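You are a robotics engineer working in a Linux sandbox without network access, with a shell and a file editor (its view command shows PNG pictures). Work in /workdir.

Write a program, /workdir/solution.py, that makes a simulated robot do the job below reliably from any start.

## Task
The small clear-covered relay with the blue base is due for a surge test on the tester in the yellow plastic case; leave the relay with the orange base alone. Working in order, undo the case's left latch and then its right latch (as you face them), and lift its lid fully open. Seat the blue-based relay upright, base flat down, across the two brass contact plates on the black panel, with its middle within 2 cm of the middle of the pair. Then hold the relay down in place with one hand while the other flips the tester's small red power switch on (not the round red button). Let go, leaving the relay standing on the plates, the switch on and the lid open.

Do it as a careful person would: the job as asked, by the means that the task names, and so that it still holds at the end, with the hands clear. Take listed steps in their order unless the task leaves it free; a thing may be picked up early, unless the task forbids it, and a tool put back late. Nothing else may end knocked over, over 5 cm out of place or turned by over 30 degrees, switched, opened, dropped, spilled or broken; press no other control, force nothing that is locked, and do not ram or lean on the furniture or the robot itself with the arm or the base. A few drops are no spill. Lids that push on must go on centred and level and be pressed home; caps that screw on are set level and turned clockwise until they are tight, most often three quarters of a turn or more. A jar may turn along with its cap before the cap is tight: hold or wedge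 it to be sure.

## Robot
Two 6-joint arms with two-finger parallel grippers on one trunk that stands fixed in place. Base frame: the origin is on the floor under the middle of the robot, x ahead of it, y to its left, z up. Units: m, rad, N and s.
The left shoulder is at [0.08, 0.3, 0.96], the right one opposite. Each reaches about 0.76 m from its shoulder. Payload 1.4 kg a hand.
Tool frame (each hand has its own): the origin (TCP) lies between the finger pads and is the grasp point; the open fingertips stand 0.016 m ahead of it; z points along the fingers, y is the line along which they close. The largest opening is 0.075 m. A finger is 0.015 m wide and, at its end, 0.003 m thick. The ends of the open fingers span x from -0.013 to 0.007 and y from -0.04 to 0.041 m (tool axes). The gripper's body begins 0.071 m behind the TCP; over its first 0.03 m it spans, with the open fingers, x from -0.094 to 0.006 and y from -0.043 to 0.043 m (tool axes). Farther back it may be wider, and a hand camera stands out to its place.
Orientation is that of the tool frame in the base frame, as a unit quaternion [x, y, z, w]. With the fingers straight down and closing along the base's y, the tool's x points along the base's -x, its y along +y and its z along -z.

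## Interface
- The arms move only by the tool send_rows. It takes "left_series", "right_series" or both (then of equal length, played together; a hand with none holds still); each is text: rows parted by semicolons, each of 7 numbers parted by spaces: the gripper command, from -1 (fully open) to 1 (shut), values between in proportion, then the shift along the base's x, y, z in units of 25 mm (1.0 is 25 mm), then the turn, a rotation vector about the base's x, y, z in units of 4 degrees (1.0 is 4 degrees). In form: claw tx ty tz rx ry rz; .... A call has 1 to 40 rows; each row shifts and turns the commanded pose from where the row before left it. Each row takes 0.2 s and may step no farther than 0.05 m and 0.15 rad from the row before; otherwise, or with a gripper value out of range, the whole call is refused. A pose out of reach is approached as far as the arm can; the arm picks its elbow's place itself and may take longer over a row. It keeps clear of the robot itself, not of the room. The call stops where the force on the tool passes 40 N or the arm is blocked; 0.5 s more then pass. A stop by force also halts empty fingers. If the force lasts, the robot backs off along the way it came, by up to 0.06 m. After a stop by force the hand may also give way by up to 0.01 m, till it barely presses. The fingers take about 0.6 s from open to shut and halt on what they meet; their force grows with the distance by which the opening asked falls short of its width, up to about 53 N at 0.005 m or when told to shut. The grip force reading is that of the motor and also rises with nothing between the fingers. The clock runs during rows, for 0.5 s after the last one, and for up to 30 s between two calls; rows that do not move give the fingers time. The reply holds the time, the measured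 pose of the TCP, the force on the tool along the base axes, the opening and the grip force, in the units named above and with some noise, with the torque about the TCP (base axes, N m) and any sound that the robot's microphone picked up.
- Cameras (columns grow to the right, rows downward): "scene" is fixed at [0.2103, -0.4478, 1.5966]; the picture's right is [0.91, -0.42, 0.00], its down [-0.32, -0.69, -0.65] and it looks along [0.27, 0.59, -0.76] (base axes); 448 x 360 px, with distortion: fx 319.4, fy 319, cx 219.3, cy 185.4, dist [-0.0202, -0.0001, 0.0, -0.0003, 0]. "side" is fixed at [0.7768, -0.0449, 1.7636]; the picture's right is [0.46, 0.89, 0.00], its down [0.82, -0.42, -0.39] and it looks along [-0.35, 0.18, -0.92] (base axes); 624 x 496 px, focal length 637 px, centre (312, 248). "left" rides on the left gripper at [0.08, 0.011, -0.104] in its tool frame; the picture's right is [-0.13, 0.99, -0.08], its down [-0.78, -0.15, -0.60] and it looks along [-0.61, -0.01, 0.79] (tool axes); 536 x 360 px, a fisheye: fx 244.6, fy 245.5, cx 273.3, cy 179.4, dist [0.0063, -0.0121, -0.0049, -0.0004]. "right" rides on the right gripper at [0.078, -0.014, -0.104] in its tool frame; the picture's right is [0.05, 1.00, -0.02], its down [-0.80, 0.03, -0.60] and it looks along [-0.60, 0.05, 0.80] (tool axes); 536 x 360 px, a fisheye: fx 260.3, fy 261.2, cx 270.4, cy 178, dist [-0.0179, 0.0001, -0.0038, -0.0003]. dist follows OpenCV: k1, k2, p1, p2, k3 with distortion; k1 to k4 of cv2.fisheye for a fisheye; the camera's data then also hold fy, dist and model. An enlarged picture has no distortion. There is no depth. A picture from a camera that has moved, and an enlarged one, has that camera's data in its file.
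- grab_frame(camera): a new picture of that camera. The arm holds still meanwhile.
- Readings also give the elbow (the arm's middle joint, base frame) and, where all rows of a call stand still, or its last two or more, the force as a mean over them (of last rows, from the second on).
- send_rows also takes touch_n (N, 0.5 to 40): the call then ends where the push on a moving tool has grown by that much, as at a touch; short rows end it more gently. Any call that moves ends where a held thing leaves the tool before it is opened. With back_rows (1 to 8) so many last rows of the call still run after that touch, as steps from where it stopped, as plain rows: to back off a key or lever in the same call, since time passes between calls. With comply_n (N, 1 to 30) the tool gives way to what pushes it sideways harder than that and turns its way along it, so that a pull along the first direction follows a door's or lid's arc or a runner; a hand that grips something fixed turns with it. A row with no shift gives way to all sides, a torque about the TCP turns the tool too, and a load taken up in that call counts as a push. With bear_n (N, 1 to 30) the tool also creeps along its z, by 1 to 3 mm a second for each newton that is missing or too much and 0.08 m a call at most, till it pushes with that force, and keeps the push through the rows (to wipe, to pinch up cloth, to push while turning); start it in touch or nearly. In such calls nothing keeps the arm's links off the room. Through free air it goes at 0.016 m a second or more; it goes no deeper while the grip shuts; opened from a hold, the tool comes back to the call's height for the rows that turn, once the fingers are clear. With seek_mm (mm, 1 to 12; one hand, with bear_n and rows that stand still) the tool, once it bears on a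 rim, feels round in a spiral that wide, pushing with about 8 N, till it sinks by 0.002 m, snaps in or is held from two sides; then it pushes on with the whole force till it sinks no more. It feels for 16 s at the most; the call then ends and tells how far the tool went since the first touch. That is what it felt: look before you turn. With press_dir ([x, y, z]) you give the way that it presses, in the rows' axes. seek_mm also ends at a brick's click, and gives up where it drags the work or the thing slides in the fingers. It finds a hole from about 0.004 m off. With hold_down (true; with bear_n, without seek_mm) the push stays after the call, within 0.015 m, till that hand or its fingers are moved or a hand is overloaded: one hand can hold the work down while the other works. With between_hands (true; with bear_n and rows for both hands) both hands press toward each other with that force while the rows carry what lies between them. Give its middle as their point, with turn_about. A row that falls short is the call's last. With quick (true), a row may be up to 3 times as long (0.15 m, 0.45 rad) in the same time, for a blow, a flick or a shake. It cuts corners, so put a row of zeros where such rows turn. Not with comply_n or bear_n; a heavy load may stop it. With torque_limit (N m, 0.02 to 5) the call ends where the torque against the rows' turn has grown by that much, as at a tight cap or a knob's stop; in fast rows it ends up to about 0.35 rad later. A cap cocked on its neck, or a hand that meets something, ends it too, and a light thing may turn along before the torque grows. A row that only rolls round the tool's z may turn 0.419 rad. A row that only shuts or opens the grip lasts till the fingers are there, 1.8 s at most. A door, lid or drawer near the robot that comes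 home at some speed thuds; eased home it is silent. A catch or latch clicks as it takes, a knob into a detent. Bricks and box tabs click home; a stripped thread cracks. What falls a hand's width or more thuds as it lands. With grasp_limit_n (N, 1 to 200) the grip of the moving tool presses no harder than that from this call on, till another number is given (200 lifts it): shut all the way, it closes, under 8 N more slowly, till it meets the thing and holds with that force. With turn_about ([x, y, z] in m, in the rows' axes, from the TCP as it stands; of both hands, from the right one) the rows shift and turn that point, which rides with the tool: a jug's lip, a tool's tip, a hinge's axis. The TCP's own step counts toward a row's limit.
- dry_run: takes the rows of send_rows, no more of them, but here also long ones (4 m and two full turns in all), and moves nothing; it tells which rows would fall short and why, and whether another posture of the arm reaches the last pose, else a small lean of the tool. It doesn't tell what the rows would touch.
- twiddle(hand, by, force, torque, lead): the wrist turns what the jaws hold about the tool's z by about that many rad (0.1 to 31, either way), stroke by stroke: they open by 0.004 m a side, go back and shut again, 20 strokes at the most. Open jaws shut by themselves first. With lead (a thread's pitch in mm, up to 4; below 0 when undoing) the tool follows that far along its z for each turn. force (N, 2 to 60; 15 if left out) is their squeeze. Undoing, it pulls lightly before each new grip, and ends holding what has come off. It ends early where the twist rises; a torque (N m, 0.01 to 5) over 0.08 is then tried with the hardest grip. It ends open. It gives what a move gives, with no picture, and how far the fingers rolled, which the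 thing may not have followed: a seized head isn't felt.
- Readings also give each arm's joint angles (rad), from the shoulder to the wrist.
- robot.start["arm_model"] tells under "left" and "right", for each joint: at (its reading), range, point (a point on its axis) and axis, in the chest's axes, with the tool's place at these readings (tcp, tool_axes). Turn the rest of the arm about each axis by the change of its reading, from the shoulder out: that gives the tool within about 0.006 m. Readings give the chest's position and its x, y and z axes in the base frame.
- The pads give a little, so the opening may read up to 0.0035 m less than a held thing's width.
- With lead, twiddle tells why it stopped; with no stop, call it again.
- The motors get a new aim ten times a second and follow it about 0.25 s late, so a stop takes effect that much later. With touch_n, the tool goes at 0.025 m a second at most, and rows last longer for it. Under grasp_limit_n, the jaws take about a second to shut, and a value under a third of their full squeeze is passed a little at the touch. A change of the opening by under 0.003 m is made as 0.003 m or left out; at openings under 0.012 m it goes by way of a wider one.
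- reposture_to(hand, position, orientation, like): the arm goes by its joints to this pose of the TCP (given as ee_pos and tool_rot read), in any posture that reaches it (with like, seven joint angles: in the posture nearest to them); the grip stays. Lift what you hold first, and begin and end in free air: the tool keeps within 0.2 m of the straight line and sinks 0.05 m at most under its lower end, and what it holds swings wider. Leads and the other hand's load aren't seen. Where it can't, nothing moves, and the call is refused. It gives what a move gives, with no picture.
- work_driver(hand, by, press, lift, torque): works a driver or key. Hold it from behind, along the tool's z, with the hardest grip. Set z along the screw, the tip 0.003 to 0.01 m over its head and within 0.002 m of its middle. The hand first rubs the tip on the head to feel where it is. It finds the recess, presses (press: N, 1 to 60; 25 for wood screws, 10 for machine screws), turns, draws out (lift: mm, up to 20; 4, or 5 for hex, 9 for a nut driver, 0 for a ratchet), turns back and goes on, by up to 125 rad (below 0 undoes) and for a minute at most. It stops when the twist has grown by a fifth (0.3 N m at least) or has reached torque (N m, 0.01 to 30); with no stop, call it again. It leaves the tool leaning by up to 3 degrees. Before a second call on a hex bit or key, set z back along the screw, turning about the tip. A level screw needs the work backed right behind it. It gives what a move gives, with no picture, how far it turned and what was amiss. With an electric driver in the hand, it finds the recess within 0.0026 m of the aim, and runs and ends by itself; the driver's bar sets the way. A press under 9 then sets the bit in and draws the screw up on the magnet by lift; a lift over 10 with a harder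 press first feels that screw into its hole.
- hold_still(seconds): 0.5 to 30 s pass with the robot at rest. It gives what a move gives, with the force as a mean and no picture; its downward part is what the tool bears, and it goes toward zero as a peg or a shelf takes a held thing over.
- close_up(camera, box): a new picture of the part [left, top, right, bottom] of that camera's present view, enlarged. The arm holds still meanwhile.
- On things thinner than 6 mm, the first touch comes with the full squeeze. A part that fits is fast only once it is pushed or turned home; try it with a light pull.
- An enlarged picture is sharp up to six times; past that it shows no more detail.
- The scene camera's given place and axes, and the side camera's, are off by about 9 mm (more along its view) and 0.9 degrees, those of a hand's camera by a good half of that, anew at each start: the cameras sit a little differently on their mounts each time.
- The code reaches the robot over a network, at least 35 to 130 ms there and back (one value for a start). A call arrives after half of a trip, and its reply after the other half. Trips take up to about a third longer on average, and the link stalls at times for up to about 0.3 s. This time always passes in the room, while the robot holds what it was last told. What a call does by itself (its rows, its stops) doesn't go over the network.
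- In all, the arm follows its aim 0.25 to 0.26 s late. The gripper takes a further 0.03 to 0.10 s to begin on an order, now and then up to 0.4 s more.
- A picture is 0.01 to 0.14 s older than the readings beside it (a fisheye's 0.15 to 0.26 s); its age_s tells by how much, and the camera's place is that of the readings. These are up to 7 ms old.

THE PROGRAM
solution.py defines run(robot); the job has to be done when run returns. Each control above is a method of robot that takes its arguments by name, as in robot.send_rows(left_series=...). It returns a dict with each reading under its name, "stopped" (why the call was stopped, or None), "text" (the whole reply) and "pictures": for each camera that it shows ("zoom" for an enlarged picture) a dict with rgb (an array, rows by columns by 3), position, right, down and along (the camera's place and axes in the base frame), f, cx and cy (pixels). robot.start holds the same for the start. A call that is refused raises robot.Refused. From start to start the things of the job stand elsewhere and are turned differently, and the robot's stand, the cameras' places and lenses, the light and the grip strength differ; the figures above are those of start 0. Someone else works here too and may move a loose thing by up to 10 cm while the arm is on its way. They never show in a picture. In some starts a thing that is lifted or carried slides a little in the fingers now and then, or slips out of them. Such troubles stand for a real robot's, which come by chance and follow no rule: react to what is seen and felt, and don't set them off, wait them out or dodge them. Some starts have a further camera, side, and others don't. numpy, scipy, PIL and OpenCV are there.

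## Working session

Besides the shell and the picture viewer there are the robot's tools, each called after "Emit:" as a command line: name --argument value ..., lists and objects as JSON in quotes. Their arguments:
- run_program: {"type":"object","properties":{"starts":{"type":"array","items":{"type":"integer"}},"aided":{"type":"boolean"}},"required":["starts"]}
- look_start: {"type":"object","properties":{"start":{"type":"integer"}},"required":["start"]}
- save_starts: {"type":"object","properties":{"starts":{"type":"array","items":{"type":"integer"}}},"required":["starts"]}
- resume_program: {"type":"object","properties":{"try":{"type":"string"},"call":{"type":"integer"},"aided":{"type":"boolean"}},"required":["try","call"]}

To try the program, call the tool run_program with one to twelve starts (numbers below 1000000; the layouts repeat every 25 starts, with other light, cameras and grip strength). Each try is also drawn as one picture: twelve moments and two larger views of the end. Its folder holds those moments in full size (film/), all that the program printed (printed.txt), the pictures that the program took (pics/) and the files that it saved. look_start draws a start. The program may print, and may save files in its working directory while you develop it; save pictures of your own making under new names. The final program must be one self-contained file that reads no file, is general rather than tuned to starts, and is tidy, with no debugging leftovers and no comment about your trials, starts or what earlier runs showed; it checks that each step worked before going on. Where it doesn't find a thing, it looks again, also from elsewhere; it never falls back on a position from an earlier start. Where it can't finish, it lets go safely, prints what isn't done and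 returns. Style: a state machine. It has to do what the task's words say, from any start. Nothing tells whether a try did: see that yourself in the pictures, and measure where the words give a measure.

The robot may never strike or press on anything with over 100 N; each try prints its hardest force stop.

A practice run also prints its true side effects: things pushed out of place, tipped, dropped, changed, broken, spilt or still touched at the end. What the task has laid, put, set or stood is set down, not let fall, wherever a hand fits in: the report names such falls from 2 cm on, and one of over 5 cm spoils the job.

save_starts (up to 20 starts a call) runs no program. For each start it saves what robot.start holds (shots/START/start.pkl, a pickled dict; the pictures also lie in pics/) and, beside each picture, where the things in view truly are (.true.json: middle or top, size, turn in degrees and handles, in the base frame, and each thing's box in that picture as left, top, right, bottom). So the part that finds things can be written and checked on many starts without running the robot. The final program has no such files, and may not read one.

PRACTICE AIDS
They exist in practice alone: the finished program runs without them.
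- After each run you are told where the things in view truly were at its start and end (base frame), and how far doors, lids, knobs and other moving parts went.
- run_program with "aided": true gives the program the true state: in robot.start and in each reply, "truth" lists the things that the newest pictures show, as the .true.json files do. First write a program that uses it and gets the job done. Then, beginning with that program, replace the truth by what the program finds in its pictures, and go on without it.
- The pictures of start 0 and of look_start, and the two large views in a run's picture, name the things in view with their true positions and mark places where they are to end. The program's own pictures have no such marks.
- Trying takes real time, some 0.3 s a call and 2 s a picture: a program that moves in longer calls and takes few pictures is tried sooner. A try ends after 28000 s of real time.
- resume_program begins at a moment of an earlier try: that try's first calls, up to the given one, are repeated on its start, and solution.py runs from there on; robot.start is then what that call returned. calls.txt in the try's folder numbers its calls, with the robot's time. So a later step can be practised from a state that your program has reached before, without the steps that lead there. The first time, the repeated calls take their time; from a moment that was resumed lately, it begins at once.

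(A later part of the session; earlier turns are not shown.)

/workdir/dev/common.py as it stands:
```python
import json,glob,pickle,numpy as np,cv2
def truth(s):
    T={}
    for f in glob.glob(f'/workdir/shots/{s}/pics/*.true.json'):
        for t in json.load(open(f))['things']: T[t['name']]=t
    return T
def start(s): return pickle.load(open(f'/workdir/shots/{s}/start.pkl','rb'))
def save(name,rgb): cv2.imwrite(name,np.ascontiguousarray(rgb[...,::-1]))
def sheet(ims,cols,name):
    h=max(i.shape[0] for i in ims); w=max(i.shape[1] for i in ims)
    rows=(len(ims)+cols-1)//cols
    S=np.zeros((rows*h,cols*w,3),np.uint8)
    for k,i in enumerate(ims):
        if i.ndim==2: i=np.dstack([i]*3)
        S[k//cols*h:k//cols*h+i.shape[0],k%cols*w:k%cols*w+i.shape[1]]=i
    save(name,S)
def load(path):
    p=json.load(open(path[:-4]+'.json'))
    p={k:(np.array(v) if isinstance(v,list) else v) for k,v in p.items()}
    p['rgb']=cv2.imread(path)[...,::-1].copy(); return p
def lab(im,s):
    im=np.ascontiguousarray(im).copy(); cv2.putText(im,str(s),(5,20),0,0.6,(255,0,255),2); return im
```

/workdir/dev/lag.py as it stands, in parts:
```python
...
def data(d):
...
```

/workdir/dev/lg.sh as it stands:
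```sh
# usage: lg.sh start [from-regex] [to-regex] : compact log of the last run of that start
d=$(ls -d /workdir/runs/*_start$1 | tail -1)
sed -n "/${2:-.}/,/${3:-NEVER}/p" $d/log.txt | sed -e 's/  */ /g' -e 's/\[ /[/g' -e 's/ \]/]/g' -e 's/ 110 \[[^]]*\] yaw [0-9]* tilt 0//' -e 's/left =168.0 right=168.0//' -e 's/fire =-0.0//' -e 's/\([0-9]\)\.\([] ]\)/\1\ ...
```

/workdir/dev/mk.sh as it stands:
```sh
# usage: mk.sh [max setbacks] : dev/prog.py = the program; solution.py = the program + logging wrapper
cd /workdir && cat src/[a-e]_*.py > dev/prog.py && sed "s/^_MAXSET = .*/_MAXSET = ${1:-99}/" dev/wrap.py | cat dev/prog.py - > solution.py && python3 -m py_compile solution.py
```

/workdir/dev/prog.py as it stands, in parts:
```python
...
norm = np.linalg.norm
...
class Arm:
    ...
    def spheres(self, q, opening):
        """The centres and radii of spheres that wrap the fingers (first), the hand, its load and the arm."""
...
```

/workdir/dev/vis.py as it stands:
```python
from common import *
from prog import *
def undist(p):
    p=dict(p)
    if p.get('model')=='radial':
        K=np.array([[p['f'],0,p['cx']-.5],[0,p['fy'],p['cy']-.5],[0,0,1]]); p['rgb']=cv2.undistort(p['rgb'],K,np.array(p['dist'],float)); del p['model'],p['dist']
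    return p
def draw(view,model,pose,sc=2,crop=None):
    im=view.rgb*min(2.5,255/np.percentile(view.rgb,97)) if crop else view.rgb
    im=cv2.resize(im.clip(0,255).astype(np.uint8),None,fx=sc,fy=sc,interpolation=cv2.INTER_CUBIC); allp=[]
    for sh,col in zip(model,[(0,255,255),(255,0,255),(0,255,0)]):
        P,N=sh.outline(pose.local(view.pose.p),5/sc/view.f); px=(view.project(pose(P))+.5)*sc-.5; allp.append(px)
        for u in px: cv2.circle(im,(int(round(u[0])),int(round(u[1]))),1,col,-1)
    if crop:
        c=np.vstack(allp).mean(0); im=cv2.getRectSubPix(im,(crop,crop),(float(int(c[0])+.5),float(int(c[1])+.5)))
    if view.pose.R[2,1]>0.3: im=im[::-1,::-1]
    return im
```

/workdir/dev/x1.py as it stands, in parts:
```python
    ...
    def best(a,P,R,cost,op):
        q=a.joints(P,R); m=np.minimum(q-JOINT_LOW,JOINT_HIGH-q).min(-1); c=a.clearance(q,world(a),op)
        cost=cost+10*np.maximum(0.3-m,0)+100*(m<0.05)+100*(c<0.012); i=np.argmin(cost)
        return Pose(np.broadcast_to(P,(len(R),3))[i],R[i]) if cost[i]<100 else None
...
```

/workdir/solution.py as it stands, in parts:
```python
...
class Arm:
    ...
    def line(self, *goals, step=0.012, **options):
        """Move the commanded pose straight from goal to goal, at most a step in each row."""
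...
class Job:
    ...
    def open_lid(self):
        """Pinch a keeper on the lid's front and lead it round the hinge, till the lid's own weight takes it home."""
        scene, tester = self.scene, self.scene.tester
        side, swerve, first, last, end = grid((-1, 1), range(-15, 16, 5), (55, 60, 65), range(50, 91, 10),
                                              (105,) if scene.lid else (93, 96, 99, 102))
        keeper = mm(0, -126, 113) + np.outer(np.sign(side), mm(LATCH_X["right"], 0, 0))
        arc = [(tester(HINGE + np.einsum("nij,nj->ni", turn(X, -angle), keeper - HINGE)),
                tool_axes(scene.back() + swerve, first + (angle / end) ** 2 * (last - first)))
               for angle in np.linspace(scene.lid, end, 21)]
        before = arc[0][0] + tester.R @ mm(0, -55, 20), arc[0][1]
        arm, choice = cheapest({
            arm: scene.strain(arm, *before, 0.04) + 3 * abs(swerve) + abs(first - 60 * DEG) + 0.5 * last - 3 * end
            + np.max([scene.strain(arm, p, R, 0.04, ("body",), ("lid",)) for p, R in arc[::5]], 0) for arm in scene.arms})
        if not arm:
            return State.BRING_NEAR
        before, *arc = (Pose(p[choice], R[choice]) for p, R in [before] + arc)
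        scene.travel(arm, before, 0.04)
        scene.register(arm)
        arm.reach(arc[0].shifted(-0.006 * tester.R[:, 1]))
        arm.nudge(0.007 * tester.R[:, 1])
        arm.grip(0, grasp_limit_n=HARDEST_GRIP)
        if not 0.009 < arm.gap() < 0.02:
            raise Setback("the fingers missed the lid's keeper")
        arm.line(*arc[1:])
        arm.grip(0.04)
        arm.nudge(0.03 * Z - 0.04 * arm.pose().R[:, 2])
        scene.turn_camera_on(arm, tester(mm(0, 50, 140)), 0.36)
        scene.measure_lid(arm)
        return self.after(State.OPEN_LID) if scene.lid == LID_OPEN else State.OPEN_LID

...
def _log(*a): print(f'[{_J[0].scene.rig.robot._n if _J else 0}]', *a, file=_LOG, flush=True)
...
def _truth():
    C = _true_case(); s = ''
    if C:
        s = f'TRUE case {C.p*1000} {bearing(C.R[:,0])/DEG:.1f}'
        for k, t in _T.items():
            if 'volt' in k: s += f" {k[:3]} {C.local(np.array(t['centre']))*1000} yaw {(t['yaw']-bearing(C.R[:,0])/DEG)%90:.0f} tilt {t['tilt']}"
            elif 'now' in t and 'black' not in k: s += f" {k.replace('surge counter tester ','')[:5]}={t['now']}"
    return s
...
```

```bash
cd /workdir/dev && sh lg.sh 4 "== SURVEY" "!!" | cut -c1-150; echo; sh lg.sh 7 | grep -v "feel/\|slide_tester\|settle" | sed -n '/SEAT_RELAY -> SWITCH_ON/,$p' | cut -c1-150 | head -70;  sh lg.sh 11 | grep  "==\|!!\|register\|corr\|travel" | tail -32| cut -c1-150
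```

```text
[17] == SURVEY -> LEFT_LATCH cpu 16 t 28 TRUE case [589.2 -400.8 757] -111.9 left =0.0 right=0.0 lid=-0.0 24 [133 -334.8 29] yaw 14 tilt 0
[18] fit track_tester side 0.79 moved [0 -0 0] [0 0 0]
[19] r travel/travel 14 tip [-98 -148.8 171.1] h2 t26 y-0 F [1.2 1.7 2.1] gap 0.0 
[20] fit register right 0.86 moved [0.9 -0.5 4.9] [-0.6 -0.3 -0.2]
[20] corr r [-0.4 -1.6 -2.8] offset [4 -4.4 -14.3] skew [-1.1 0.9 0.8]
[20] hasp 32 TRUE case [589.2 -400.8 757] -111.9 left =0.0 right=0.0 lid=-0.0 24 [133 -334.8 29] yaw 14 tilt 0
[21] r left_latch/undo_latch 21 tip [-87.6 -127 29.5] h1 t44 y0 F [2 -3.3 1.7] gap 0.0 
[22] r left_latch/undo_latch 14 tip [-98.8 -161.4 163.2] h-0 t25 y0 F [2 -4.1 -1.2] gap 0.0 
[23] fit register right 0.84 moved [-3 -2.5 -1.4] [0.4 0.2 -0.7]
[23] corr r [0.3 2.3 -0.2] offset [4.3 -2.1 -14.5] skew [-0.7 0.9 0.1]
[23] hasp 40 TRUE case [589.2 -400.8 757] -111.9 left =0.0 right=0.0 lid=-0.0 24 [133 -334.8 29] yaw 14 tilt 0
[23] !! SETBACK the hasp doesn't hang open TRUE case [589.2 -400.8 757] -111.9 left =0.0 right=0.0 lid=-0.0 24 [133 -334.8 29] yaw 14 tilt 0

[80] == SEAT_RELAY -> SWITCH_ON cpu 44 t 161 TRUE case [605.9 -461.7 757] -114.2  lid=105.0 24 [75.6 5.5 112] yaw 71 tilt 0 power=-18.0 
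[81] r travel/travel 11 tip [42.9 -311.9 305] h7 t26 y-82 F [-0.1 1.9 2.2] gap 55.9 
[82] fit track_tester side 0.87 moved [0 -0 0] [0 0 -0]
[82] == SWITCH_ON -> BRING_NEAR cpu 44 t 168 TRUE case [605.9 -461.7 757] -114.2  lid=105.0 24 [75.6 5.5 112] yaw 71 tilt 0 power=-18.0 
[83] fit track_tester side 0.88 moved [0.1 -0 0] [0 0 -0]
[84] r travel/travel 15 tip [-2.2 -170.3 119.9] h1 t26 y-0 F [0 -1.3 2.1] gap 35.7 
[85] fit register right 0.82 moved [-7 6.3 -12.4] [2.7 1.5 0.7]
[85] corr r [4.2 2.4 5] offset [5 8.3 22.4] skew [2.3 0.5 -4.3]
[102] == BRING_NEAR -> SWITCH_ON cpu 48 t 200 TRUE case [483.8 -378.8 757] -115.3  lid=105.0 24 [60.4 15.4 112] yaw 75 tilt 0 power=-18.0 
[103] r travel/travel 14 tip [44.6 -173.1 298.6] h14 t25 y-75 F [-1 -2.5 -4.5] gap 33.8 
[104] fit track_tester side 0.89 moved [-1 -5.2 0] [0 0 -1.3]
[105] l travel/travel 15 tip [-102 -76.4 139.5] h-10 t70 y-101 F [-7.7 -9.5 2] gap 0.0 
[106] fit register left 0.60 moved [-11.5 -10.3 -13.8] [-1 1.9 -2.3]
[106] corr l [0.4 6.1 15.2] offset [0.4 6.1 15.2] skew [-2.9 -1 1]
[107] fit <genexpr> left 0.75 moved [3.5 -1.9 3.1] [0 0 0]
[107] fit <genexpr> left 0.46 moved [2.1 -2.3 2.9] [0 0 0]
[107] corr l [-3.5 1.9 -3.1] offset [-3.1 8 12.1] skew [-2.9 -1 1]
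[108] r travel/travel 8 tip [74.9 -27.5 169.2] h5 t20 y-84 F [0.4 -1.7 0.7] gap 0.0 
[109] fit register right 0.83 moved [-3.6 -0.9 1.9] [-0.8 2.4 -1.1]
[109] corr r [-2.9 -2.8 -5.2] offset [2.1 5.4 17.1] skew [0.4 -1.4 -4.8]
[110] fit spot right 0.70 moved [13.3 9.6 0.2] [0 -0 4.4]
[110] fit look_at_relay right 0.71 moved [0.2 -0 -0.2] [-0.1 0.2 -0.2]
[110] corr r [-0.2 -0.2 -0.2] offset [1.8 5.3 16.9] skew [0.2 -1.5 -4.7]
[110] relay [61 13.7 113] h-82 t180 y165 TRUE case [483.8 -378.8 757] -115.3  lid=105.0 24 [60.4 15.4 112] yaw 75 tilt 0 power=-18.0 
[110] == SWITCH_ON -> SEAT_RELAY cpu 56 t 212 TRUE case [483.8 -378.8 757] -115.3  lid=105.0 24 [60.4 15.4 112] yaw 75 tilt 0 power=-18.0 
[111] l travel/travel 15 tip [-411.4 -412.7 305.1] h-4 t25 y-94 F [0.2 3.7 2.7] gap 0.0 
[112] r travel/travel 8 tip [46.2 -171.3 301.1] h15 t25 y-75 F [0.1 3.2 2.8] gap 0.0 
[113] fit track_tester side 0.89 moved [0 -0 0] [0 0 -0]
[114] r travel/travel 8 tip [52.5 -7 186.1] h-14 t40 y-104 F [-0.5 -0.8 1.7] gap 56.2 
[115] fit register right 0.81 moved [-1.5 -5.5 -4] [-0.8 0.9 0]
[115] corr r [-1.8 2.6 2.9] offset [0 7.8 19.8] skew [-0.7 -1.7 -3.9]
[116] fit spot right 0.68 moved [0.9 -0.4 0.2] [-0 0 -0.1]
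[116] fit look_at_relay right 0.68 moved [0 -0 -0] [0.2 -0 0]
[116] corr r [0.1 0.4 -0.3] offset [0.1 8.2 19.5] skew [-0.6 -1.8 -4.1]
[116] relay [61 14.7 113] h-252 t180 y165 TRUE case [483.8 -378.8 757] -115.3  lid=105.0 24 [60.4 15.4 112] yaw 75 tilt 0 power=-18.0 
[117] r move_relay/reach 4 tip [55.4 8.5 152.2] h-15 t40 y-105 F [0.2 -2.6 1.2] gap 56.2 
[119] r move_relay/nudge 3 tip [63.7 22.3 118.8] h-15 t40 y-105 F [-0.9 -1.5 1.8] gap 56.2 
[121] r move_relay/grip 3 tip [63.4 23 114.3] h-15 t40 y-105 F [0.5 -2 1.4] gap 34.6 
[122] r move_relay/nudge 4 tip [64.4 15.8 139.2] h-16 t38 y-104 F [-0.3 3.3 -2.9] gap 34.6 
[123] r travel/travel 9 tip [71.6 4.2 150.9] h9 t39 y-80 F [0.4 0.5 0.9] gap 34.6 
[124] fit register right 0.79 moved [0.6 4.4 1.8] [0.9 -0.8 0.3]
[124] corr r [1.4 -1.8 -0.2] offset [1.5 6.5 19.3] skew [0.5 -1.3 -4.5]
[133] r move_relay/grip 3 tip [74.4 10.1 112.3] h7 t40 y-79 F [-0.7 0.3 1.3] gap 55.9 
[134] r move_relay/nudge 6 tip [78.6 -21.4 166.8] h8 t39 y-80 F [-0.3 -0.3 -2.6] gap 55.9 
[135] fit register right 0.82 moved [-0.2 1 -0.1] [-0 0.1 0.1]
[135] corr r [-0.1 -0.9 0] offset [1.4 5.6 19.3] skew [0.5 -1.4 -4.4]
[136] fit spot right 0.66 moved [3.2 -2.9 0.1] [-0 0 -0.4]
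[136] fit look_at_relay right 0.67 moved [-0 -0 0] [0.2 0.3 -0]
[136] corr r [-0.4 0.2 -0.4] offset [1 5.8 18.9] skew [0.6 -1.8 -4.5]
[136] relay [76.3 4.1 113] h10 t180 y-170 TRUE case [483.8 -378.8 757] -115.3  lid=105.0 24 [74.9 5.7 112] yaw 9 tilt 0 power=-18.0 
[136] == SEAT_RELAY -> SWITCH_ON cpu 69 t 254 TRUE case [483.8 -378.8 757] -115.3  lid=105.0 24 [74.9 5.7 112] yaw 9 tilt 0 power=-18.0 
[137] r travel/travel 8 tip [46.5 -173.3 299.6] h15 t25 y-74 F [0.5 -0.3 -3.5] gap 55.9 
[138] fit track_tester side 0.89 moved [0 -0 0] [0 0 -0]
[139] l travel/travel 15 tip [-102.1 -77.2 138.9] h-15 t70 y-106 F [-4 -5.5 0.9] gap 0.0 
[140] fit register left 0.53 moved [7.1 -2.5 2.1] [-0.9 -1.2 -0.8]
[140] corr l [-6 -0.4 1] offset [-9.1 7.6 13.1] skew [-3.6 0.5 0.6]
[141] fit <genexpr> left 0.42 moved [-2.7 -2.9 -3.3] [0 0 0]
[141] fit <genexpr> left 0.26 moved [-4.3 -4.6 -3.5] [0 0 0]
[141] corr l [2.7 2.9 3.3] offset [-6.4 10.5 16.4] skew [-3.6 0.5 0.6]
[142] r travel/travel 8 tip [78 -31.5 168.3] h5 t15 y-84 F [-0.1 -9 -1.8] gap 0.0 
[143] fit register right 0.84 moved [0.6 -1.2 2] [-0 -0.3 -0.6]
[143] corr r [1 0.4 -1.6] offset [2 6.2 17.3] skew [0.5 -1.4 -5]
[144] fit spot right 0.73 moved [-1.6 0.8 2] [-0 0 -0.1]
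[144] fit look_at_relay right 0.74 moved [0.1 -0 -0.1] [0.1 0.3 -0]
[144] corr r [-0.4 0.1 -2.1] offset [1.6 6.3 15.2] skew [0.5 -1.7 -5]
[144] relay [76.3 2.5 113] h-141 t180 y-170 TRUE case [483.8 -378.8 757] -115.3  lid=105.0 24 [74.9 5.7 112] yaw 9 tilt 0 power=-18.0 
[145] r hold_down/reach 3 tip [74.7 -0.6 168.8] h5 t15 y-84 F [0.4 -9.4 -3.7] gap 0.0 
[154] r switch_on/hold_down 5 tip [76.5 3.5 141.4] h5 t16 y-85 F [-0.4 3 12.2] gap 0.0 
[155] l flip/reach 4 tip [-98.9 -63.3 104.7] h-15 t70 y-105 F [0.2 -0 0.4] gap 0.0 
[167] l flip/relax 3 tip [-89 -41.5 102.3] h-20 t71 y-103 F [1.3 0.1 0.5] gap 0.0 
[32] corr r [-3.9 2.5 -5.1] offset [0.9 2.8 -9.9] skew [0.2 -0.2 -1]
[41] fit register right 0.85 moved [-1.1 0.6 1.1] [-0 0.1 0.4]
[41] corr r [0.4 0.5 -1.5] offset [1.2 3.3 -11.4] skew [0.1 -0.3 -0.7]
[41] == RIGHT_LATCH -> OPEN_LID cpu 22 t 88 TRUE case [567.6 -396.8 760] -99.8  lid=-0.0 24 [150.2 -217.3 28] yaw 81 tilt 0
[42] r travel/travel 16 tip [-4.4 -263.5 318.2] h-1 t24 y-91 F [1.6 -0 -2.5] gap 0.0 
[44] r travel/travel 9 tip [98.5 -166 127.6] h-0 t55 y-89 F [-1 0.8 3] gap 39.9 
[45] fit register right 0.78 moved [1 2 -0.3] [-0 -0.5 0.5]
[45] corr r [-0.4 -0.6 1.8] offset [0.8 2.8 -9.6] skew [0.5 0.2 -0.4]
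[53] r travel/travel 13 tip [13.2 -127.9 246.1] h-0 t20 y-91 F [-0.1 5.2 2.8] gap 74.9 
[54] == OPEN_LID -> OPEN_LID cpu 31 t 117 TRUE case [677.1 -413.3 760] -98.0  lid=78.5 24 [142.2 -332.6 28] yaw 79 tilt 0 
[55] r travel/travel 6 tip [-5 -261.5 320.8] h-1 t25 y-90 F [0.8 3 4.3] gap 74.9 
[56] == OPEN_LID -> BRING_NEAR cpu 40 t 126 TRUE case [677.1 -413.3 760] -98.0  lid=78.5 24 [142.2 -332.6 28] yaw 79 tilt 0  power=-18.0
[58] r travel/travel 16 tip [-0.6 -173.3 119.3] h-0 t25 y-0 F [1.4 -4.4 1.8] gap 33.6 
[59] fit register right 0.83 moved [0.9 3.4 -1.4] [0.4 -1 -0.3]
[59] corr r [1.3 -3.3 4.2] offset [2.1 -0.5 -5.4] skew [-0.4 0.6 -0.9]
[75] == BRING_NEAR -> OPEN_LID cpu 44 t 166 TRUE case [539.6 -350.8 760] -99.8  lid=81.5 24 [190.8 -181.9 28] yaw 81 tilt 0  power=-18.0
[76] r travel/travel 15 tip [9.4 -228.5 317] h2 t24 y-87 F [-1.2 -1.1 -3.7] gap 33.9 
[78] r travel/travel 12 tip [97.6 120.2 358.8] h-0 t87 y-89 F [0.1 1.1 2.1] gap 39.9 
[79] fit register right 0.32 moved [9.3 -6.5 2.3] [-0.3 0 1.5]
[79] !! SETBACK the right hand doesn't see the tester where it was TRUE case [539.6 -350.8 760] -99.8  lid=105.0 24 [190.8 -181.9 28] yaw 81 tilt 0  p
[83] r travel/travel 12 tip [14.3 -229.8 317.4] h4 t24 y-86 F [1.2 -0.7 -3.3] gap 39.9 
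[85] r travel/travel 12 tip [-98.1 118.3 349.3] h0 t77 y-88 F [3.8 -8.2 -2.9] gap 39.9 
[86] fit register right 0.33 moved [10 7.2 2.9] [1.6 2.2 0.7]
[86] !! SETBACK the right hand doesn't see the tester where it was TRUE case [539.6 -350.8 760] -99.8  lid=105.0 24 [190.8 -181.9 28] yaw 81 tilt 0  p
[90] r travel/travel 11 tip [14.5 -229 322.5] h2 t25 y-86 F [-1.1 4.3 4.6] gap 39.9 
[92] r travel/travel 12 tip [96.8 118 350.1] h-0 t78 y-91 F [-0.8 -8.1 -3.1] gap 39.9 
[93] fit register right 0.34 moved [12 -6.8 1.5] [0 1 1.5]
[93] !! SETBACK the right hand doesn't see the tester where it was TRUE case [539.6 -350.8 760] -99.8  lid=105.0 24 [190.8 -181.9 28] yaw 81 tilt 0  p
[97] r travel/travel 11 tip [15.4 -229.1 321.1] h4 t25 y-86 F [0.6 2.1 -0.8] gap 39.9 
[99] r travel/travel 12 tip [97.7 119.5 361.4] h-5 t87 y-92 F [-0.8 -0.3 1.8] gap 39.9 
[100] fit register right 0.30 moved [13.9 -5.6 0.1] [0.1 0.6 1.2]
[100] !! SETBACK the right hand doesn't see the tester where it was TRUE case [539.6 -350.8 760] -99.8  lid=105.0 24 [190.8 -181.9 28] yaw 81 tilt 0  
```

```bash
cd /workdir/dev && sh lg.sh 11 "^.44" "^.56" | cut -c1-170; for s in 10 1 2 5 7 12; do sh lg.sh $s | grep "open_lid [34][0-9]\|> OPEN_LID\|== OPEN_LID\|open_lid/grip" | cut -c1-120; done; ls ../runs/023_start11/film; python3 sv.py 11 3 1.0 4:20 4:23 7:140 7:141 11:54 11:79
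```

```text
[44] r travel/travel 9 tip [98.5 -166 127.6] h-0 t55 y-89 F [-1 0.8 3] gap 39.9 
[45] fit register right 0.78 moved [1 2 -0.3] [-0 -0.5 0.5]
[45] corr r [-0.4 -0.6 1.8] offset [0.8 2.8 -9.6] skew [0.5 0.2 -0.4]
[46] r open_lid/reach 5 tip [96.7 -123.2 102.3] h-0 t55 y-90 F [0 -3 2.2] gap 39.9 
[47] r reach/settle 1 tip [99.2 -118.4 104.9] h-0 t55 y-90 F [-1.4 -4.6 1.5] gap 39.9 
[48] r open_lid/nudge 1 tip [99.3 -116.1 99.3] h-0 t54 y-90 F [-1.8 -5.3 -0.4] gap 39.9 
[49] r open_lid/grip 3 tip [97.1 -116.3 99.1] h0 t54 y-90 F [-0.9 -4.9 0.1] gap 14.7 
[50] r <module>/open_lid 40 tip [90.9 185.2 329.2] h2 t89 y-111 F [-1.9 -10.1 -1.1] gap 15.0 
[51] r open_lid/grip 3 tip [95.9 186.2 333.5] h0 t90 y-116 F [-1.3 -9.6 -0.5] gap 39.9 
[52] r open_lid/nudge 5 tip [97 152.1 352.9] h-0 t89 y-114 F [1.8 7.9 1] gap 39.9 
[53] r travel/travel 13 tip [13.2 -127.9 246.1] h-0 t20 y-91 F [-0.1 5.2 2.8] gap 74.9 
[54] fit <genexpr> right 0.34 moved [89.7 -16.3 3.7] [-1 -2.6 0.7]
[54] fit <genexpr> right 0.76 moved [108.2 -14.8 -3.1] [0.2 0.4 1.4]
[54] lid 99 TRUE case [677.1 -413.3 760] -98.0  lid=78.5 24 [142.2 -332.6 28] yaw 79 tilt 0 
[54] == OPEN_LID -> OPEN_LID cpu 31 t 117 TRUE case [677.1 -413.3 760] -98.0  lid=78.5 24 [142.2 -332.6 28] yaw 79 tilt 0 
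[55] r travel/travel 6 tip [-5 -261.5 320.8] h-1 t25 y-90 F [0.8 3 4.3] gap 74.9 
[56] fit track_tester side 0.19 moved [35.4 -6.5 0] [0 0 0.9]
[70] == RIGHT_LATCH -> OPEN_LID cpu 23 t 115 TRUE case [655.2 12.4 745] -60.0  lid=-0.0 24 [119.2 -234.3 29] yaw 90 tilt
[78] l open_lid/grip 3 tip [-102.3 -115.4 102.4] h-9 t60 y-101 F [-3.5 -4 2] gap 16.8 
[79] l <module>/open_lid 40 tip [-91.9 144.1 336.5] h-10 t89 y-66 F [-7.4 -8.8 -3] gap 15.5 
[80] l open_lid/grip 3 tip [-91.2 142.9 336.7] h-10 t89 y-59 F [1.8 1.9 1.6] gap 40.3 
[83] == OPEN_LID -> SEAT_RELAY cpu 32 t 145 TRUE case [665 15.3 745] -63.3  lid=105.0 24 [130.9 -236.9 29] yaw 3 tilt 0 
[46] == RIGHT_LATCH -> OPEN_LID cpu 25 t 96 TRUE case [666 24.7 754] -52.8  lid=-0.0 24 [-115.2 -250.3 28] yaw 20 tilt 0
[55] l open_lid/grip 3 tip [-100.5 -117.7 100.4] h-14 t54 y-107 F [-3.3 -3.9 2.7] gap 18.1 
[56] l <module>/open_lid 40 tip [-88.6 172.4 327.4] h-16 t87 y-73 F [-10.4 -10.1 -3.6] gap 15.9 
[58] l open_lid/grip 3 tip [-87.4 181.2 325.5] h-15 t89 y-46 F [1.3 0.5 1] gap 39.8 
[61] == OPEN_LID -> SEAT_RELAY cpu 33 t 128 TRUE case [673.3 27.4 754] -55.2  lid=105.0 24 [-106.5 -262.4 28] yaw 22 til
[42] == RIGHT_LATCH -> OPEN_LID cpu 23 t 87 TRUE case [649.9 73.3 745] -51.3 left =160.0 right=167.9 lid=-0.0 24 [-39.9 
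[52] l open_lid/grip 3 tip [-100.9 -111 106.2] h0 t60 y-91 F [3.7 -0.9 -0.7] gap 14.8 
[53] l <module>/open_lid 40 tip [-103.5 188.5 339.6] h-0 t90 y169 F [-4.8 -3.2 0.6] gap 14.8 
[54] l open_lid/grip 3 tip [-102.4 188.7 340.1] h-0 t90 y84 F [-4.3 -2 0.5] gap 40.0 
[57] == OPEN_LID -> SEAT_RELAY cpu 32 t 120 TRUE case [656 74.3 745] -51.9 left =160.1 right=167.9 lid=105.0 24 [-39.5 -
[58] == RIGHT_LATCH -> OPEN_LID cpu 21 t 107 TRUE case [669.4 132.4 757] -58.8 left =168.0 right=152.5 lid=-0.0 24 [180.
[66] l open_lid/grip 3 tip [-101.1 -115.7 101] h-5 t60 y-97 F [0.1 -3.8 1.5] gap 16.0 
[67] l <module>/open_lid 40 tip [-91.2 144.8 331.1] h-5 t88 y-80 F [-6.3 -10.8 -2.2] gap 14.9 
[68] l open_lid/grip 3 tip [-99.9 152.1 336.3] h-5 t89 y-97 F [-4.4 -5.5 -0.9] gap 39.8 
[71] == OPEN_LID -> SEAT_RELAY cpu 29 t 137 TRUE case [676.8 137.9 757] -62.5 left =168.0 right=152.5 lid=105.0 24 [200.
[42] == RIGHT_LATCH -> OPEN_LID cpu 25 t 92 TRUE case [581.7 -453.6 757] -112.6  lid=-0.0 24 [216.1 -216.2 28] yaw 57 ti
[52] r open_lid/grip 3 tip [-98.3 -115.3 100.3] h0 t54 y-90 F [1.1 -3.9 0.8] gap 14.8 
[53] r <module>/open_lid 40 tip [-98.9 149.3 332.5] h-1 t88 y-104 F [4 -16.3 -2.9] gap 14.8 
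[54] r open_lid/grip 3 tip [-98.9 150.7 339.7] h-1 t89 y-116 F [0.8 -5.9 -1] gap 39.9 
[57] == OPEN_LID -> SEAT_RELAY cpu 33 t 123 TRUE case [605.9 -461.7 757] -114.2  lid=105.0 24 [224.4 -235.7 28] yaw 58 t
[44] == RIGHT_LATCH -> OPEN_LID cpu 23 t 92 TRUE case [615 138.4 757] -47.3  lid=-0.0 24 [108 -252.1 28] yaw 43 tilt 0
[52] l open_lid/grip 3 tip [-101 -110.8 105] h0 t60 y-91 F [0.8 -1.8 2] gap 14.8 
[53] l <module>/open_lid 40 tip [-101.8 176 336.6] h-1 t79 y-94 F [-7.6 -6.4 -2.8] gap 14.8 
[55] l open_lid/grip 3 tip [-101 187.1 337.3] h-1 t80 y-91 F [-2.5 -3.1 0.2] gap 39.8 
[58] == OPEN_LID -> SEAT_RELAY cpu 31 t 123 TRUE case [615.2 138.1 757] -47.1  lid=105.0 24 [107.1 -252.4 28] yaw 43 til
00_0s.png
01_12s.png
02_34s.png
03_48s.png
04_64s.png
05_84s.png
06_99s.png
07_125s.png
08_144s.png
09_160s.png
10_192s.png
11_214s.png
```

View /workdir/dev/v/s.png

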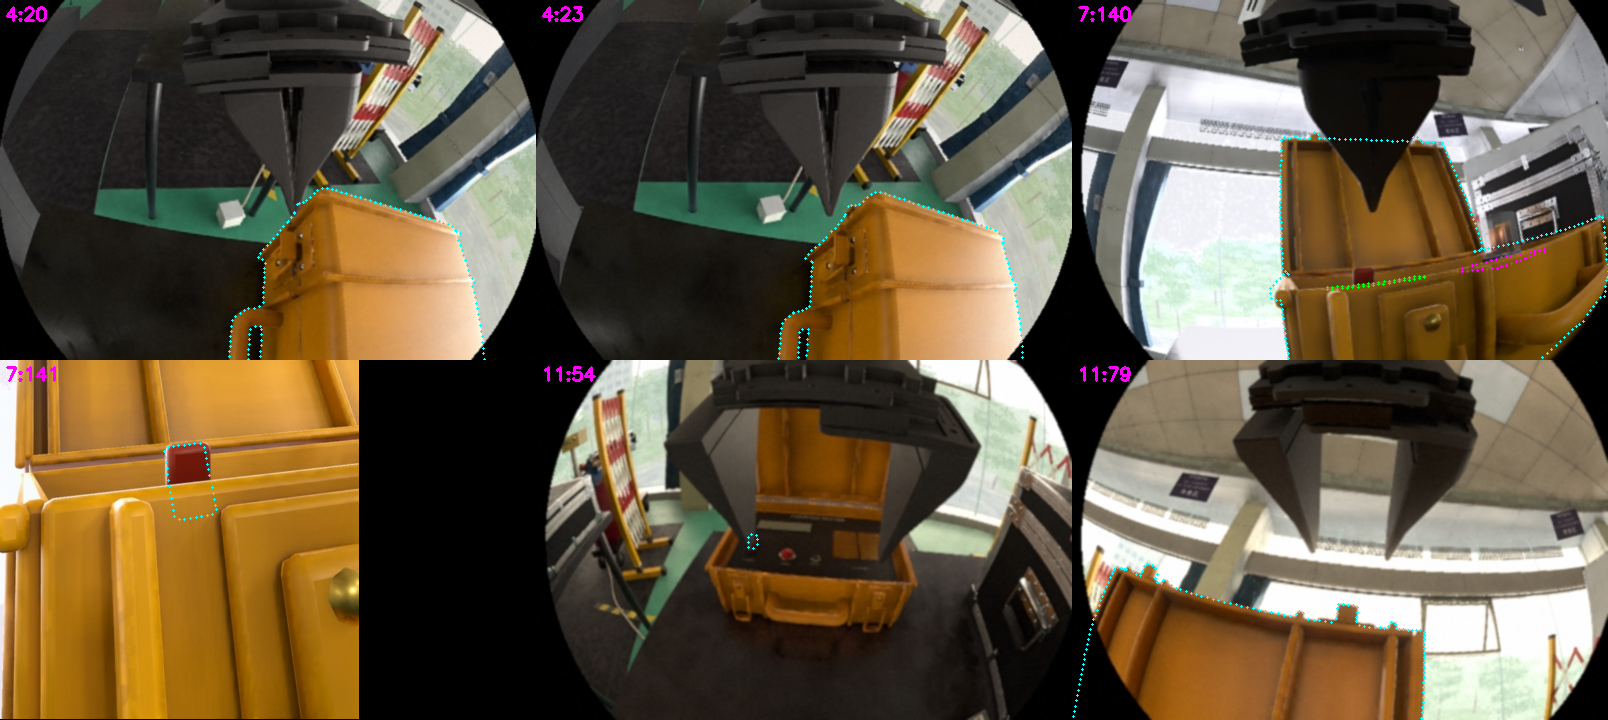

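```bash
cd /workdir && sh dev/mk.sh 0 && python3 - <<'E'
s=open('solution.py').read()
s=s.replace("        arm.line(*arc[1:])\n","""        for k in range(1, 21, 2):
            arm.line(*arc[k:k+2], grasp_limit_n=15); _log('   ARC', k, _truth())
        raise AssertionError
""")
open('solution.py','w').write(s)
E
```

```text
(no output)
```

Emit:
run_program --starts '[11,7]' --aided true

```text
start 11: the program ran to its end; ended at 118 s after 61 calls; force stops 0; side effects: surge lid is still touched; picture: runs/024_start11/film.png
truly, at the start (base frame, m): surge counter tester left latch middle [0.462, -0.277, 0.865], turned to 0.0 degrees (shut 0.0, open 168.0); surge counter tester right latch middle [0.428, -0.473, 0.865], turned to 0.0 degrees (shut 0.0, open 168.0); surge counter tester lid middle [0.567, -0.396, 0.891], turned to -0.0 degrees (shut 0.0, open 105.0); 24 volt relay middle [0.328, -0.508, 0.788], turned -19.0 degrees; 110 volt relay middle [0.328, -0.596, 0.788], turned -174.0 degrees; flat black case right latch middle [0.587, 0.417, 0.883], turned to 0.0 degrees (shut 0.0, open 168.0); deep black case left latch middle [0.253, -0.745, 0.98], turned to 0.0 degrees (shut 0.0, open 168.0); deep black case left handle middle [0.439, -0.686, 0.863], turned to -0.0 degrees (shut 0.0, open 90.0); flat black case handle middle [0.598, 0.601, 0.8], turned to -0.0 degrees (shut 0.0, open 90.0); surge counter tester middle [0.545, -0.392, 0.809], turned -100.0 degrees
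truly, at the end (base frame, m): surge counter tester left latch middle [0.46, -0.281, 0.79], turned to 168.0 degrees (shut 0.0, open 168.0); surge counter tester right latch middle [0.429, -0.477, 0.79], turned to 168.0 degrees (shut 0.0, open 168.0); surge counter tester lid middle [0.742, -0.425, 0.961], turned to 105.0 degrees (shut 0.0, open 105.0); 24 volt relay middle [0.328, -0.508, 0.788], turned -19.0 degrees; counter tester contact pad top [0.56, -0.473, 0.843], turned -99.0 degrees; surge counter tester middle [0.55, -0.396, 0.809], turned -99.0 degrees; deep black case left handle middle [0.439, -0.686, 0.863], turned to -0.0 degrees (shut 0.0, open 90.0); flat black case right latch middle [0.587, 0.417, 0.883], turned to 0.0 degrees (shut 0.0, open 168.0)
truly, parts that move: surge counter tester left latch turns from 0 (shut) to 168 (open) degrees: 0 at the start, 0 to 168 on the way, 168 at the end; surge counter tester right latch turns from 0 (shut) to 168 (open) degrees: 0 at the start, 0 to 168 on the way, 168 at the end; surge counter tester lid turns from 0 (shut) to 105 (open) degrees: -0 at the start, -0 to 105 on the way, 105 at the end; flat black case right latch turns from 0 (shut) to 168 (open) degrees: 0 at the start, 0 to 0 on the way, 0 at the end; deep black case left latch turns from 0 (shut) to 168 (open) degrees: 0 at the start, 0 to 0 on the way, 0 at the end; deep black case left handle turns from 0 (shut) to 90 (open) degrees: -0 at the start, -0 to -0 on the way, -0 at the end; flat black case handle turns from 0 (shut) to 90 (open) degrees: -0 at the start, -0 to -0 on the way, -0 at the end
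aborted
calls 62 cpu 24

start 7: the program ran to its end; ended at 122 s after 59 calls; force stops 0; side effects: surge lid is still touched; picture: runs/024_start7/film.png
truly, at the start (base frame, m): surge counter tester left latch middle [0.504, -0.315, 0.863], turned to 0.0 degrees (shut 0.0, open 168.0); surge counter tester right latch middle [0.429, -0.498, 0.863], turned to 0.0 degrees (shut 0.0, open 168.0); surge counter tester lid middle [0.58, -0.453, 0.888], turned to -0.0 degrees (shut 0.0, open 105.0); 24 volt relay middle [0.299, -0.57, 0.785], turned -56.0 degrees; 110 volt relay middle [0.345, -0.628, 0.785], turned -176.0 degrees; deep black case left latch middle [0.263, -0.774, 0.978], turned to 0.0 degrees (shut 0.0, open 168.0); flat black case right latch middle [0.643, 0.424, 0.881], turned to 0.0 degrees (shut 0.0, open 168.0); deep black case left handle middle [0.451, -0.723, 0.861], turned to -0.0 degrees (shut 0.0, open 90.0); flat black case handle middle [0.662, 0.608, 0.797], turned to -0.0 degrees (shut 0.0, open 90.0); surge counter tester middle [0.56, -0.445, 0.806], turned -113.0 degrees
truly, at the end (base frame, m): surge counter tester left latch middle [0.501, -0.313, 0.787], turned to 168.0 degrees (shut 0.0, open 168.0); surge counter tester right latch middle [0.425, -0.495, 0.787], turned to 168.0 degrees (shut 0.0, open 168.0); surge counter tester lid middle [0.723, -0.513, 0.967], turned to 94.5 degrees (shut 0.0, open 105.0); 24 volt relay middle [0.299, -0.57, 0.785], turned -56.0 degrees; counter tester contact pad top [0.553, -0.523, 0.84], turned -113.0 degrees; surge counter tester power switch middle [0.585, -0.346, 0.852], turned to -18.0 degrees (shut -18.0, open 18.0); surge counter tester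 fire button middle [0.556, -0.399, 0.844], slid to -0.0 (shut 0.0, open 0.004); surge counter tester middle [0.561, -0.445, 0.806], turned -113.0 degrees
truly, parts that move: surge counter tester left latch turns from 0 (shut) to 168 (open) degrees: 0 at the start, 0 to 168 on the way, 168 at the end; surge counter tester right latch turns from 0 (shut) to 168 (open) degrees: 0 at the start, 0 to 168 on the way, 168 at the end; surge counter tester lid turns from 0 (shut) to 105 (open) degrees: -0 at the start, -0 to 94.5 on the way, 94.5 at the end; deep black case left latch turns from 0 (shut) to 168 (open) degrees: 0 at the start, 0 to 0 on the way, 0 at the end; flat black case right latch turns from 0 (shut) to 168 (open) degrees: 0 at the start, 0 to 0 on the way, 0 at the end; deep black case left handle turns from 0 (shut) to 90 (open) degrees: -0 at the start, -0 to -0 on the way, -0 at the end; flat black case handle turns from 0 (shut) to 90 (open) degrees: -0 at the start, -0 to -0 on the way, -0 at the end; surge counter tester power switch turns from -18 (shut) to 18 (open) degrees: -18 at the start, -18 to -18 on the way, -18 at the end
aborted
calls 60 cpu 28
```

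```bash
cd /workdir/dev && for s in 11 7; do sh lg.sh $s "open_lid/grip" | cut -c1-100; done
```

```text
sed: -e expression #1, char 12: extra characters after command
sed: -e expression #1, char 12: extra characters after command
```

```bash
cd /workdir/dev && for s in 11 7; do sh lg.sh $s "open_lid.grip" | grep -v ARC | cut -c1-100; done
```

```text
[52] r open_lid/grip 3 tip [97.9 -117.3 98.3] h0 t54 y-90 F [-0.3 -3.9 -0.5] gap 15.0 
[53] r <module>/open_lid 4 tip [98.1 -114.6 129.7] h0 t53 y-91 F [1.6 3.6 -7.7] gap 15.0 
[54] r <module>/open_lid 4 tip [97.1 -107.2 159.6] h1 t52 y-91 F [0.6 1 -5.6] gap 15.0 
[55] r <module>/open_lid 4 tip [96.5 -93.7 193] h1 t52 y-91 F [0.8 -2.4 -2.3] gap 15.0 
[56] r <module>/open_lid 4 tip [96.2 -64.4 237.9] h0 t56 y-91 F [-1.4 -7.8 -3] gap 15.0 
[57] r <module>/open_lid 4 tip [96.2 -32.4 272.4] h0 t59 y-91 F [-1.4 -7.3 1.2] gap 15.0 
[58] r <module>/open_lid 4 tip [95.8 12.4 304.4] h0 t65 y-91 F [-2.5 -10.4 -2.4] gap 15.0 
[59] r <module>/open_lid 4 tip [95.9 54 322.3] h0 t71 y-91 F [-0.8 -7.5 -4] gap 15.0 
[60] r <module>/open_lid 4 tip [95.2 99.3 330.5] h1 t76 y-92 F [0.2 0.8 1.3] gap 15.0 
[61] r <module>/open_lid 4 tip [96.6 143.6 329.3] h1 t82 y-94 F [-4.1 -12.9 -3.8] gap 15.0 
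[62] r <module>/open_lid 4 tip [94 184.4 322.9] h1 t87 y-101 F [-4 -17.7 -1.6] gap 15.0 
[50] r open_lid/grip 3 tip [-98.5 -114.7 101.1] h-0 t55 y-90 F [1 -5 1] gap 14.8 
[51] r <module>/open_lid 4 tip [-99.5 -114 124] h-0 t53 y-90 F [-0 1.2 -5.2] gap 14.8 
[52] r <module>/open_lid 4 tip [-98.6 -108.3 153.4] h-0 t52 y-90 F [-0.1 0.9 -5.9] gap 15.2 
[53] r <module>/open_lid 4 tip [-98.4 -98.8 180.9] h-1 t52 y-89 F [0.9 -4.1 -4.2] gap 15.2 
[54] r <module>/open_lid 4 tip [-98.4 -73 226.3] h-0 t56 y-89 F [2 -10.2 -3] gap 15.2 
[55] r <module>/open_lid 4 tip [-98.6 -45.9 259.1] h0 t59 y-88 F [3.4 -10 -0.4] gap 15.2 
[56] r <module>/open_lid 4 tip [-99.7 -4.6 294.4] h0 t66 y-91 F [0 -0.5 1.4] gap 14.8 
[57] r <module>/open_lid 4 tip [-98.8 32.1 313.5] h0 t71 y-92 F [4.2 -10.3 -3.1] gap 14.8 
[58] r <module>/open_lid 4 tip [-98.8 71.6 326.7] h0 t76 y-92 F [-1.4 3.7 2.6] gap 14.8 
[59] r <module>/open_lid 4 tip [-100.3 110.4 332.5] h0 t82 y-92 F [2.6 -5.5 0.4] gap 14.8 
[60] r <module>/open_lid 4 tip [-100.2 150.8 333.4] h-0 t89 y-113 F [2 -7.1 -0.4] gap 14.8 
```

```bash
cd /workdir/dev && sed -i 's#^d=.*#d=$(ls -d /workdir/runs/${R:-*}_start$1 | tail -1)#' lg.sh && R=023 sh lg.sh 7 "^.86" "^.101" | cut -c1-100;  R=023 sh lg.sh 7 "^.155" "^.169" | cut -c1-100; cat > meet.py <<'E'
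from lag import *
for d in sorted(glob.glob('/workdir/runs/02[3-9]_*')+glob.glob('/workdir/runs/0[3-9]*')):
    last={}; best=(9,)
    txt=open(d+'/log.txt').read()
    for e in data(d):
        last[e['side']]=e
        if len(last)<2: continue
        a,b=last['left'],last['right']
        g=lambda e:(1-float(e['rows'].split()[0]))/2*.075
        (ca,ra),(cb,rb)=a['arm'].spheres(a['q'],g(a)),b['arm'].spheres(b['q'],g(b))
        D=norm(ca[:,None]-cb,axis=-1)-ra[:,None]-rb; i,k=np.unravel_index(D.argmin(),D.shape)
        met=any(l.startswith(f"[{e['n']}] !!") and 'meet' in l for l in txt.split('\n'))
        if met: print(d[-11:],e['n'],e['w'],'MET',round(D.min()*1000),i,k,len(ra),ca[i]*1000,cb[k]*1000)
        elif D.min()<best[0]: best=(D.min(),e['n'],e['w'],i,k)
    if best[0]<.08: print(d[-11:],'min ok',round(best[0]*1000),*best[1:])
E
python3 meet.py;  R=023 sh lg.sh 1 "SWITCH_ON" | grep "travel\|!!" | cut -c1-100 | head
```

```text
[86] r slide_tester/reach 5 tip [-1.2 -156.5 74] h-1 t25 y0 F [1 -3.4 1.9] gap 35.7 
[87] r reach/settle 1 tip [0.5 -151.9 73.7] h-0 t25 y-0 F [0.8 -3.4 1.3] gap 35.7 
[88] r slide_tester/nudge 3 tip [-0.6 -143.1 50] h-0 t25 y-0 F [0.4 -5.2 0.7] gap 35.7 
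[89] r slide_tester/grip 3 tip [-0.3 -141.7 50.6] h0 t26 y-0 F [0.6 -2.5 1.6] gap 16.0 
[90] r bring_near/slide_tester 14 tip [-4.7 -154.4 48.9] h1 t27 y-1 F [0.9 10.5 1.4] gap 16.0 
[91] r bring_near/slide_tester 3 tip [-7.6 -166.5 48.9] h0 t27 y-1 F [0.4 12.6 -1] gap 16.0 
[92] r bring_near/slide_tester 3 tip [-10.5 -179.6 48.9] h-1 t27 y-1 F [1 13.8 -0.5] gap 16.0 
[93] r bring_near/slide_tester 3 tip [-13.7 -195.7 48.7] h-1 t26 y-1 F [0.5 10.7 1.9] gap 16.0 
[94] r bring_near/slide_tester 3 tip [-16.3 -209.9 48.5] h-1 t26 y-1 F [1.4 10.6 0.4] gap 16.0 
[95] r bring_near/slide_tester 3 tip [-18.9 -225.9 48.7] h-0 t26 y-1 F [1.2 11.5 0.4] gap 16.0 
[96] r bring_near/slide_tester 3 tip [-22.1 -242.6 49.2] h-1 t26 y-1 F [1.1 11.5 1.3] gap 16.0 
[97] r bring_near/slide_tester 3 tip [-24.8 -260.1 49.1] h-1 t26 y-1 F [1.4 11.3 0.3] gap 16.0 
[98] r bring_near/slide_tester 3 tip [-27.4 -277.1 49.4] h-1 t26 y-1 F [1.3 10.8 0.2] gap 16.0 
[99] r bring_near/slide_tester 2 tip [-29.6 -290 49.5] h-1 t26 y-1 F [1.4 10.9 1.4] gap 16.0 
[100] r slide_tester/relax 7 tip [-32.2 -287.7 50.7] h-0 t27 y-1 F [-0.6 3.1 2.3] gap 16.0 
[101] r slide_tester/grip 3 tip [-31 -289 50] h-1 t27 y-1 F [-0.3 1.3 0] gap 33.8 
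[155] l flip/reach 4 tip [-98.9 -63.3 104.7] h-15 t70 y-105 F [0.2 -0 0.4] gap 0.0 
[156] l reach/settle 1 tip [-100.8 -61.9 99.5] h-15 t70 y-105 F [-2.7 -6 1] gap 0.0 
[157] l feel/nudge 1 tip [-99.7 -55.2 102.1] h-15 t70 y-104 F [-3.7 -6.8 1.1] gap 0.0 
[158] l feel/nudge 1 tip [-97.2 -53.4 104.1] h-16 t71 y-104 F [-3.4 -8.3 2.5] gap 0.0 
[159] l feel/nudge 1 tip [-95.8 -51.7 102] h-16 t71 y-104 F [-2.9 -6.5 1.4] gap 0.0 
[160] l feel/nudge 1 tip [-94.6 -49.3 101.9] h-16 t71 y-104 F [-3 -7.5 2.2] gap 0.0 
[161] l feel/nudge 1 tip [-94.1 -46.9 101.9] h-17 t71 y-104 F [2 -0.3 0] gap 0.0 
[162] l feel/nudge 1 tip [-93.9 -46.3 101.3] h-17 t71 y-104 F [-2.6 -9 1.1] gap 0.0 
[163] l feel/nudge 1 tip [-93.2 -44.2 101.2] h-18 t71 y-104 F [-6.9 -17.2 3.2] gap 0.0 
[164] l feel/nudge 1 tip [-92.9 -43.1 101] h-18 t71 y-104 F [-5.4 -14.7 2.9] gap 0.0 
[165] l feel/nudge 1 tip [-92 -41.2 101.6] h-19 t71 y-104 F [-2.5 -10.8 3] gap 0.0 
[166] l feel/nudge 1 tip [-91.8 -40.1 101.4] h-19 t71 y-104 F [-2.4 -11.8 2.5] gap 0.0 
[167] l flip/relax 3 tip [-89 -41.5 102.3] h-20 t71 y-103 F [1.3 0.1 0.5] gap 0.0 
[168] l <module>/switch_on 5 tip [-99.5 -72.8 127.6] h-15 t70 y-106 F [5 9.5 -2.5] gap 0.0 
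[169] fit register left 0.30 moved [35.6 -8.7 36] [-1.1 -5.8 0.5]
/023_start1 111 travel/travel MET 64 46 33 48 [ 399.2   20.7 1109.4] [ 422.   -92.3 1162.9]
/023_start1 122 travel/travel MET 45 46 30 48 [ 411.     6.6 1110.5] [ 459.8  -89.8 1111.5]
/023_start1 133 travel/travel MET 45 38 30 48 [ 451.     9.4 1058.7] [ 476.5  -81.9 1104.7]
/023_start1 144 travel/travel MET 47 46 30 48 [ 409.4    6.4 1111.7] [ 455.4  -93.8 1106.4]
/023_start1 min ok 45 124 let_go/nudge 46 30
023_start10 163 travel/travel MET 63 38 30 48 [ 431.3   10.4 1037.6] [ 457.7 -104.3 1072.5]
023_start10 min ok 55 165 let_go/nudge 38 30
023_start12 min ok 41 126 switch_on 31 36
/023_start2 105 travel/travel MET 61 46 30 48 [ 385.6   15.5 1107.8] [ 376.9  -95.4 1161.4]
/023_start2 116 travel/travel MET 43 46 30 48 [ 388.2   24.4 1104.3] [ 443.5  -64.8 1116.1]
/023_start2 min ok 32 107 let_go/nudge 46 30
/023_start5 min ok 47 192 feel/nudge 34 36
[106] r travel/travel 13 tip [-34.3 -385.2 328.3] h-4 t25 y-95 F [-0.4 2.2 3.4] gap 55.7 
[108] l travel/travel 11 tip [-104.1 -75.7 136] h-5 t50 y-96 F [-6.1 -0.9 0.4] gap 0.0 
[111] r travel/travel 13 tip [3.6 -200.9 285.7] h-7 t38 y-98 F [0.2 1.6 2.1] gap 5.4 
[111] !! SETBACK the right arm was stopped: row 7 (row 7: the arm would meet the other arm; short by
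[116] l travel/travel 11 tip [-328.6 -184.3 328.2] h-60 t25 y-150 F [1.9 -0.8 -0.5] gap 0.0 
[117] r travel/travel 7 tip [-29.7 -381.5 325.3] h-5 t25 y-96 F [1.9 2.5 3.2] gap 0.0 
[119] l travel/travel 12 tip [-101.4 -75.5 137.8] h-0 t49 y-90 F [-9.5 -1.3 -1] gap 0.0 
[122] r travel/travel 13 tip [27.8 -141.5 260] h-9 t40 y-99 F [-0.7 -6 -2] gap 0.0 
[122] !! SETBACK the right arm was stopped: row 8 (row 8: the arm would meet the other arm; short by
[127] l travel/travel 12 tip [-330.3 -183.8 327.4] h-60 t25 y-150 F [3.1 0.6 3.1] gap 0.0 
```

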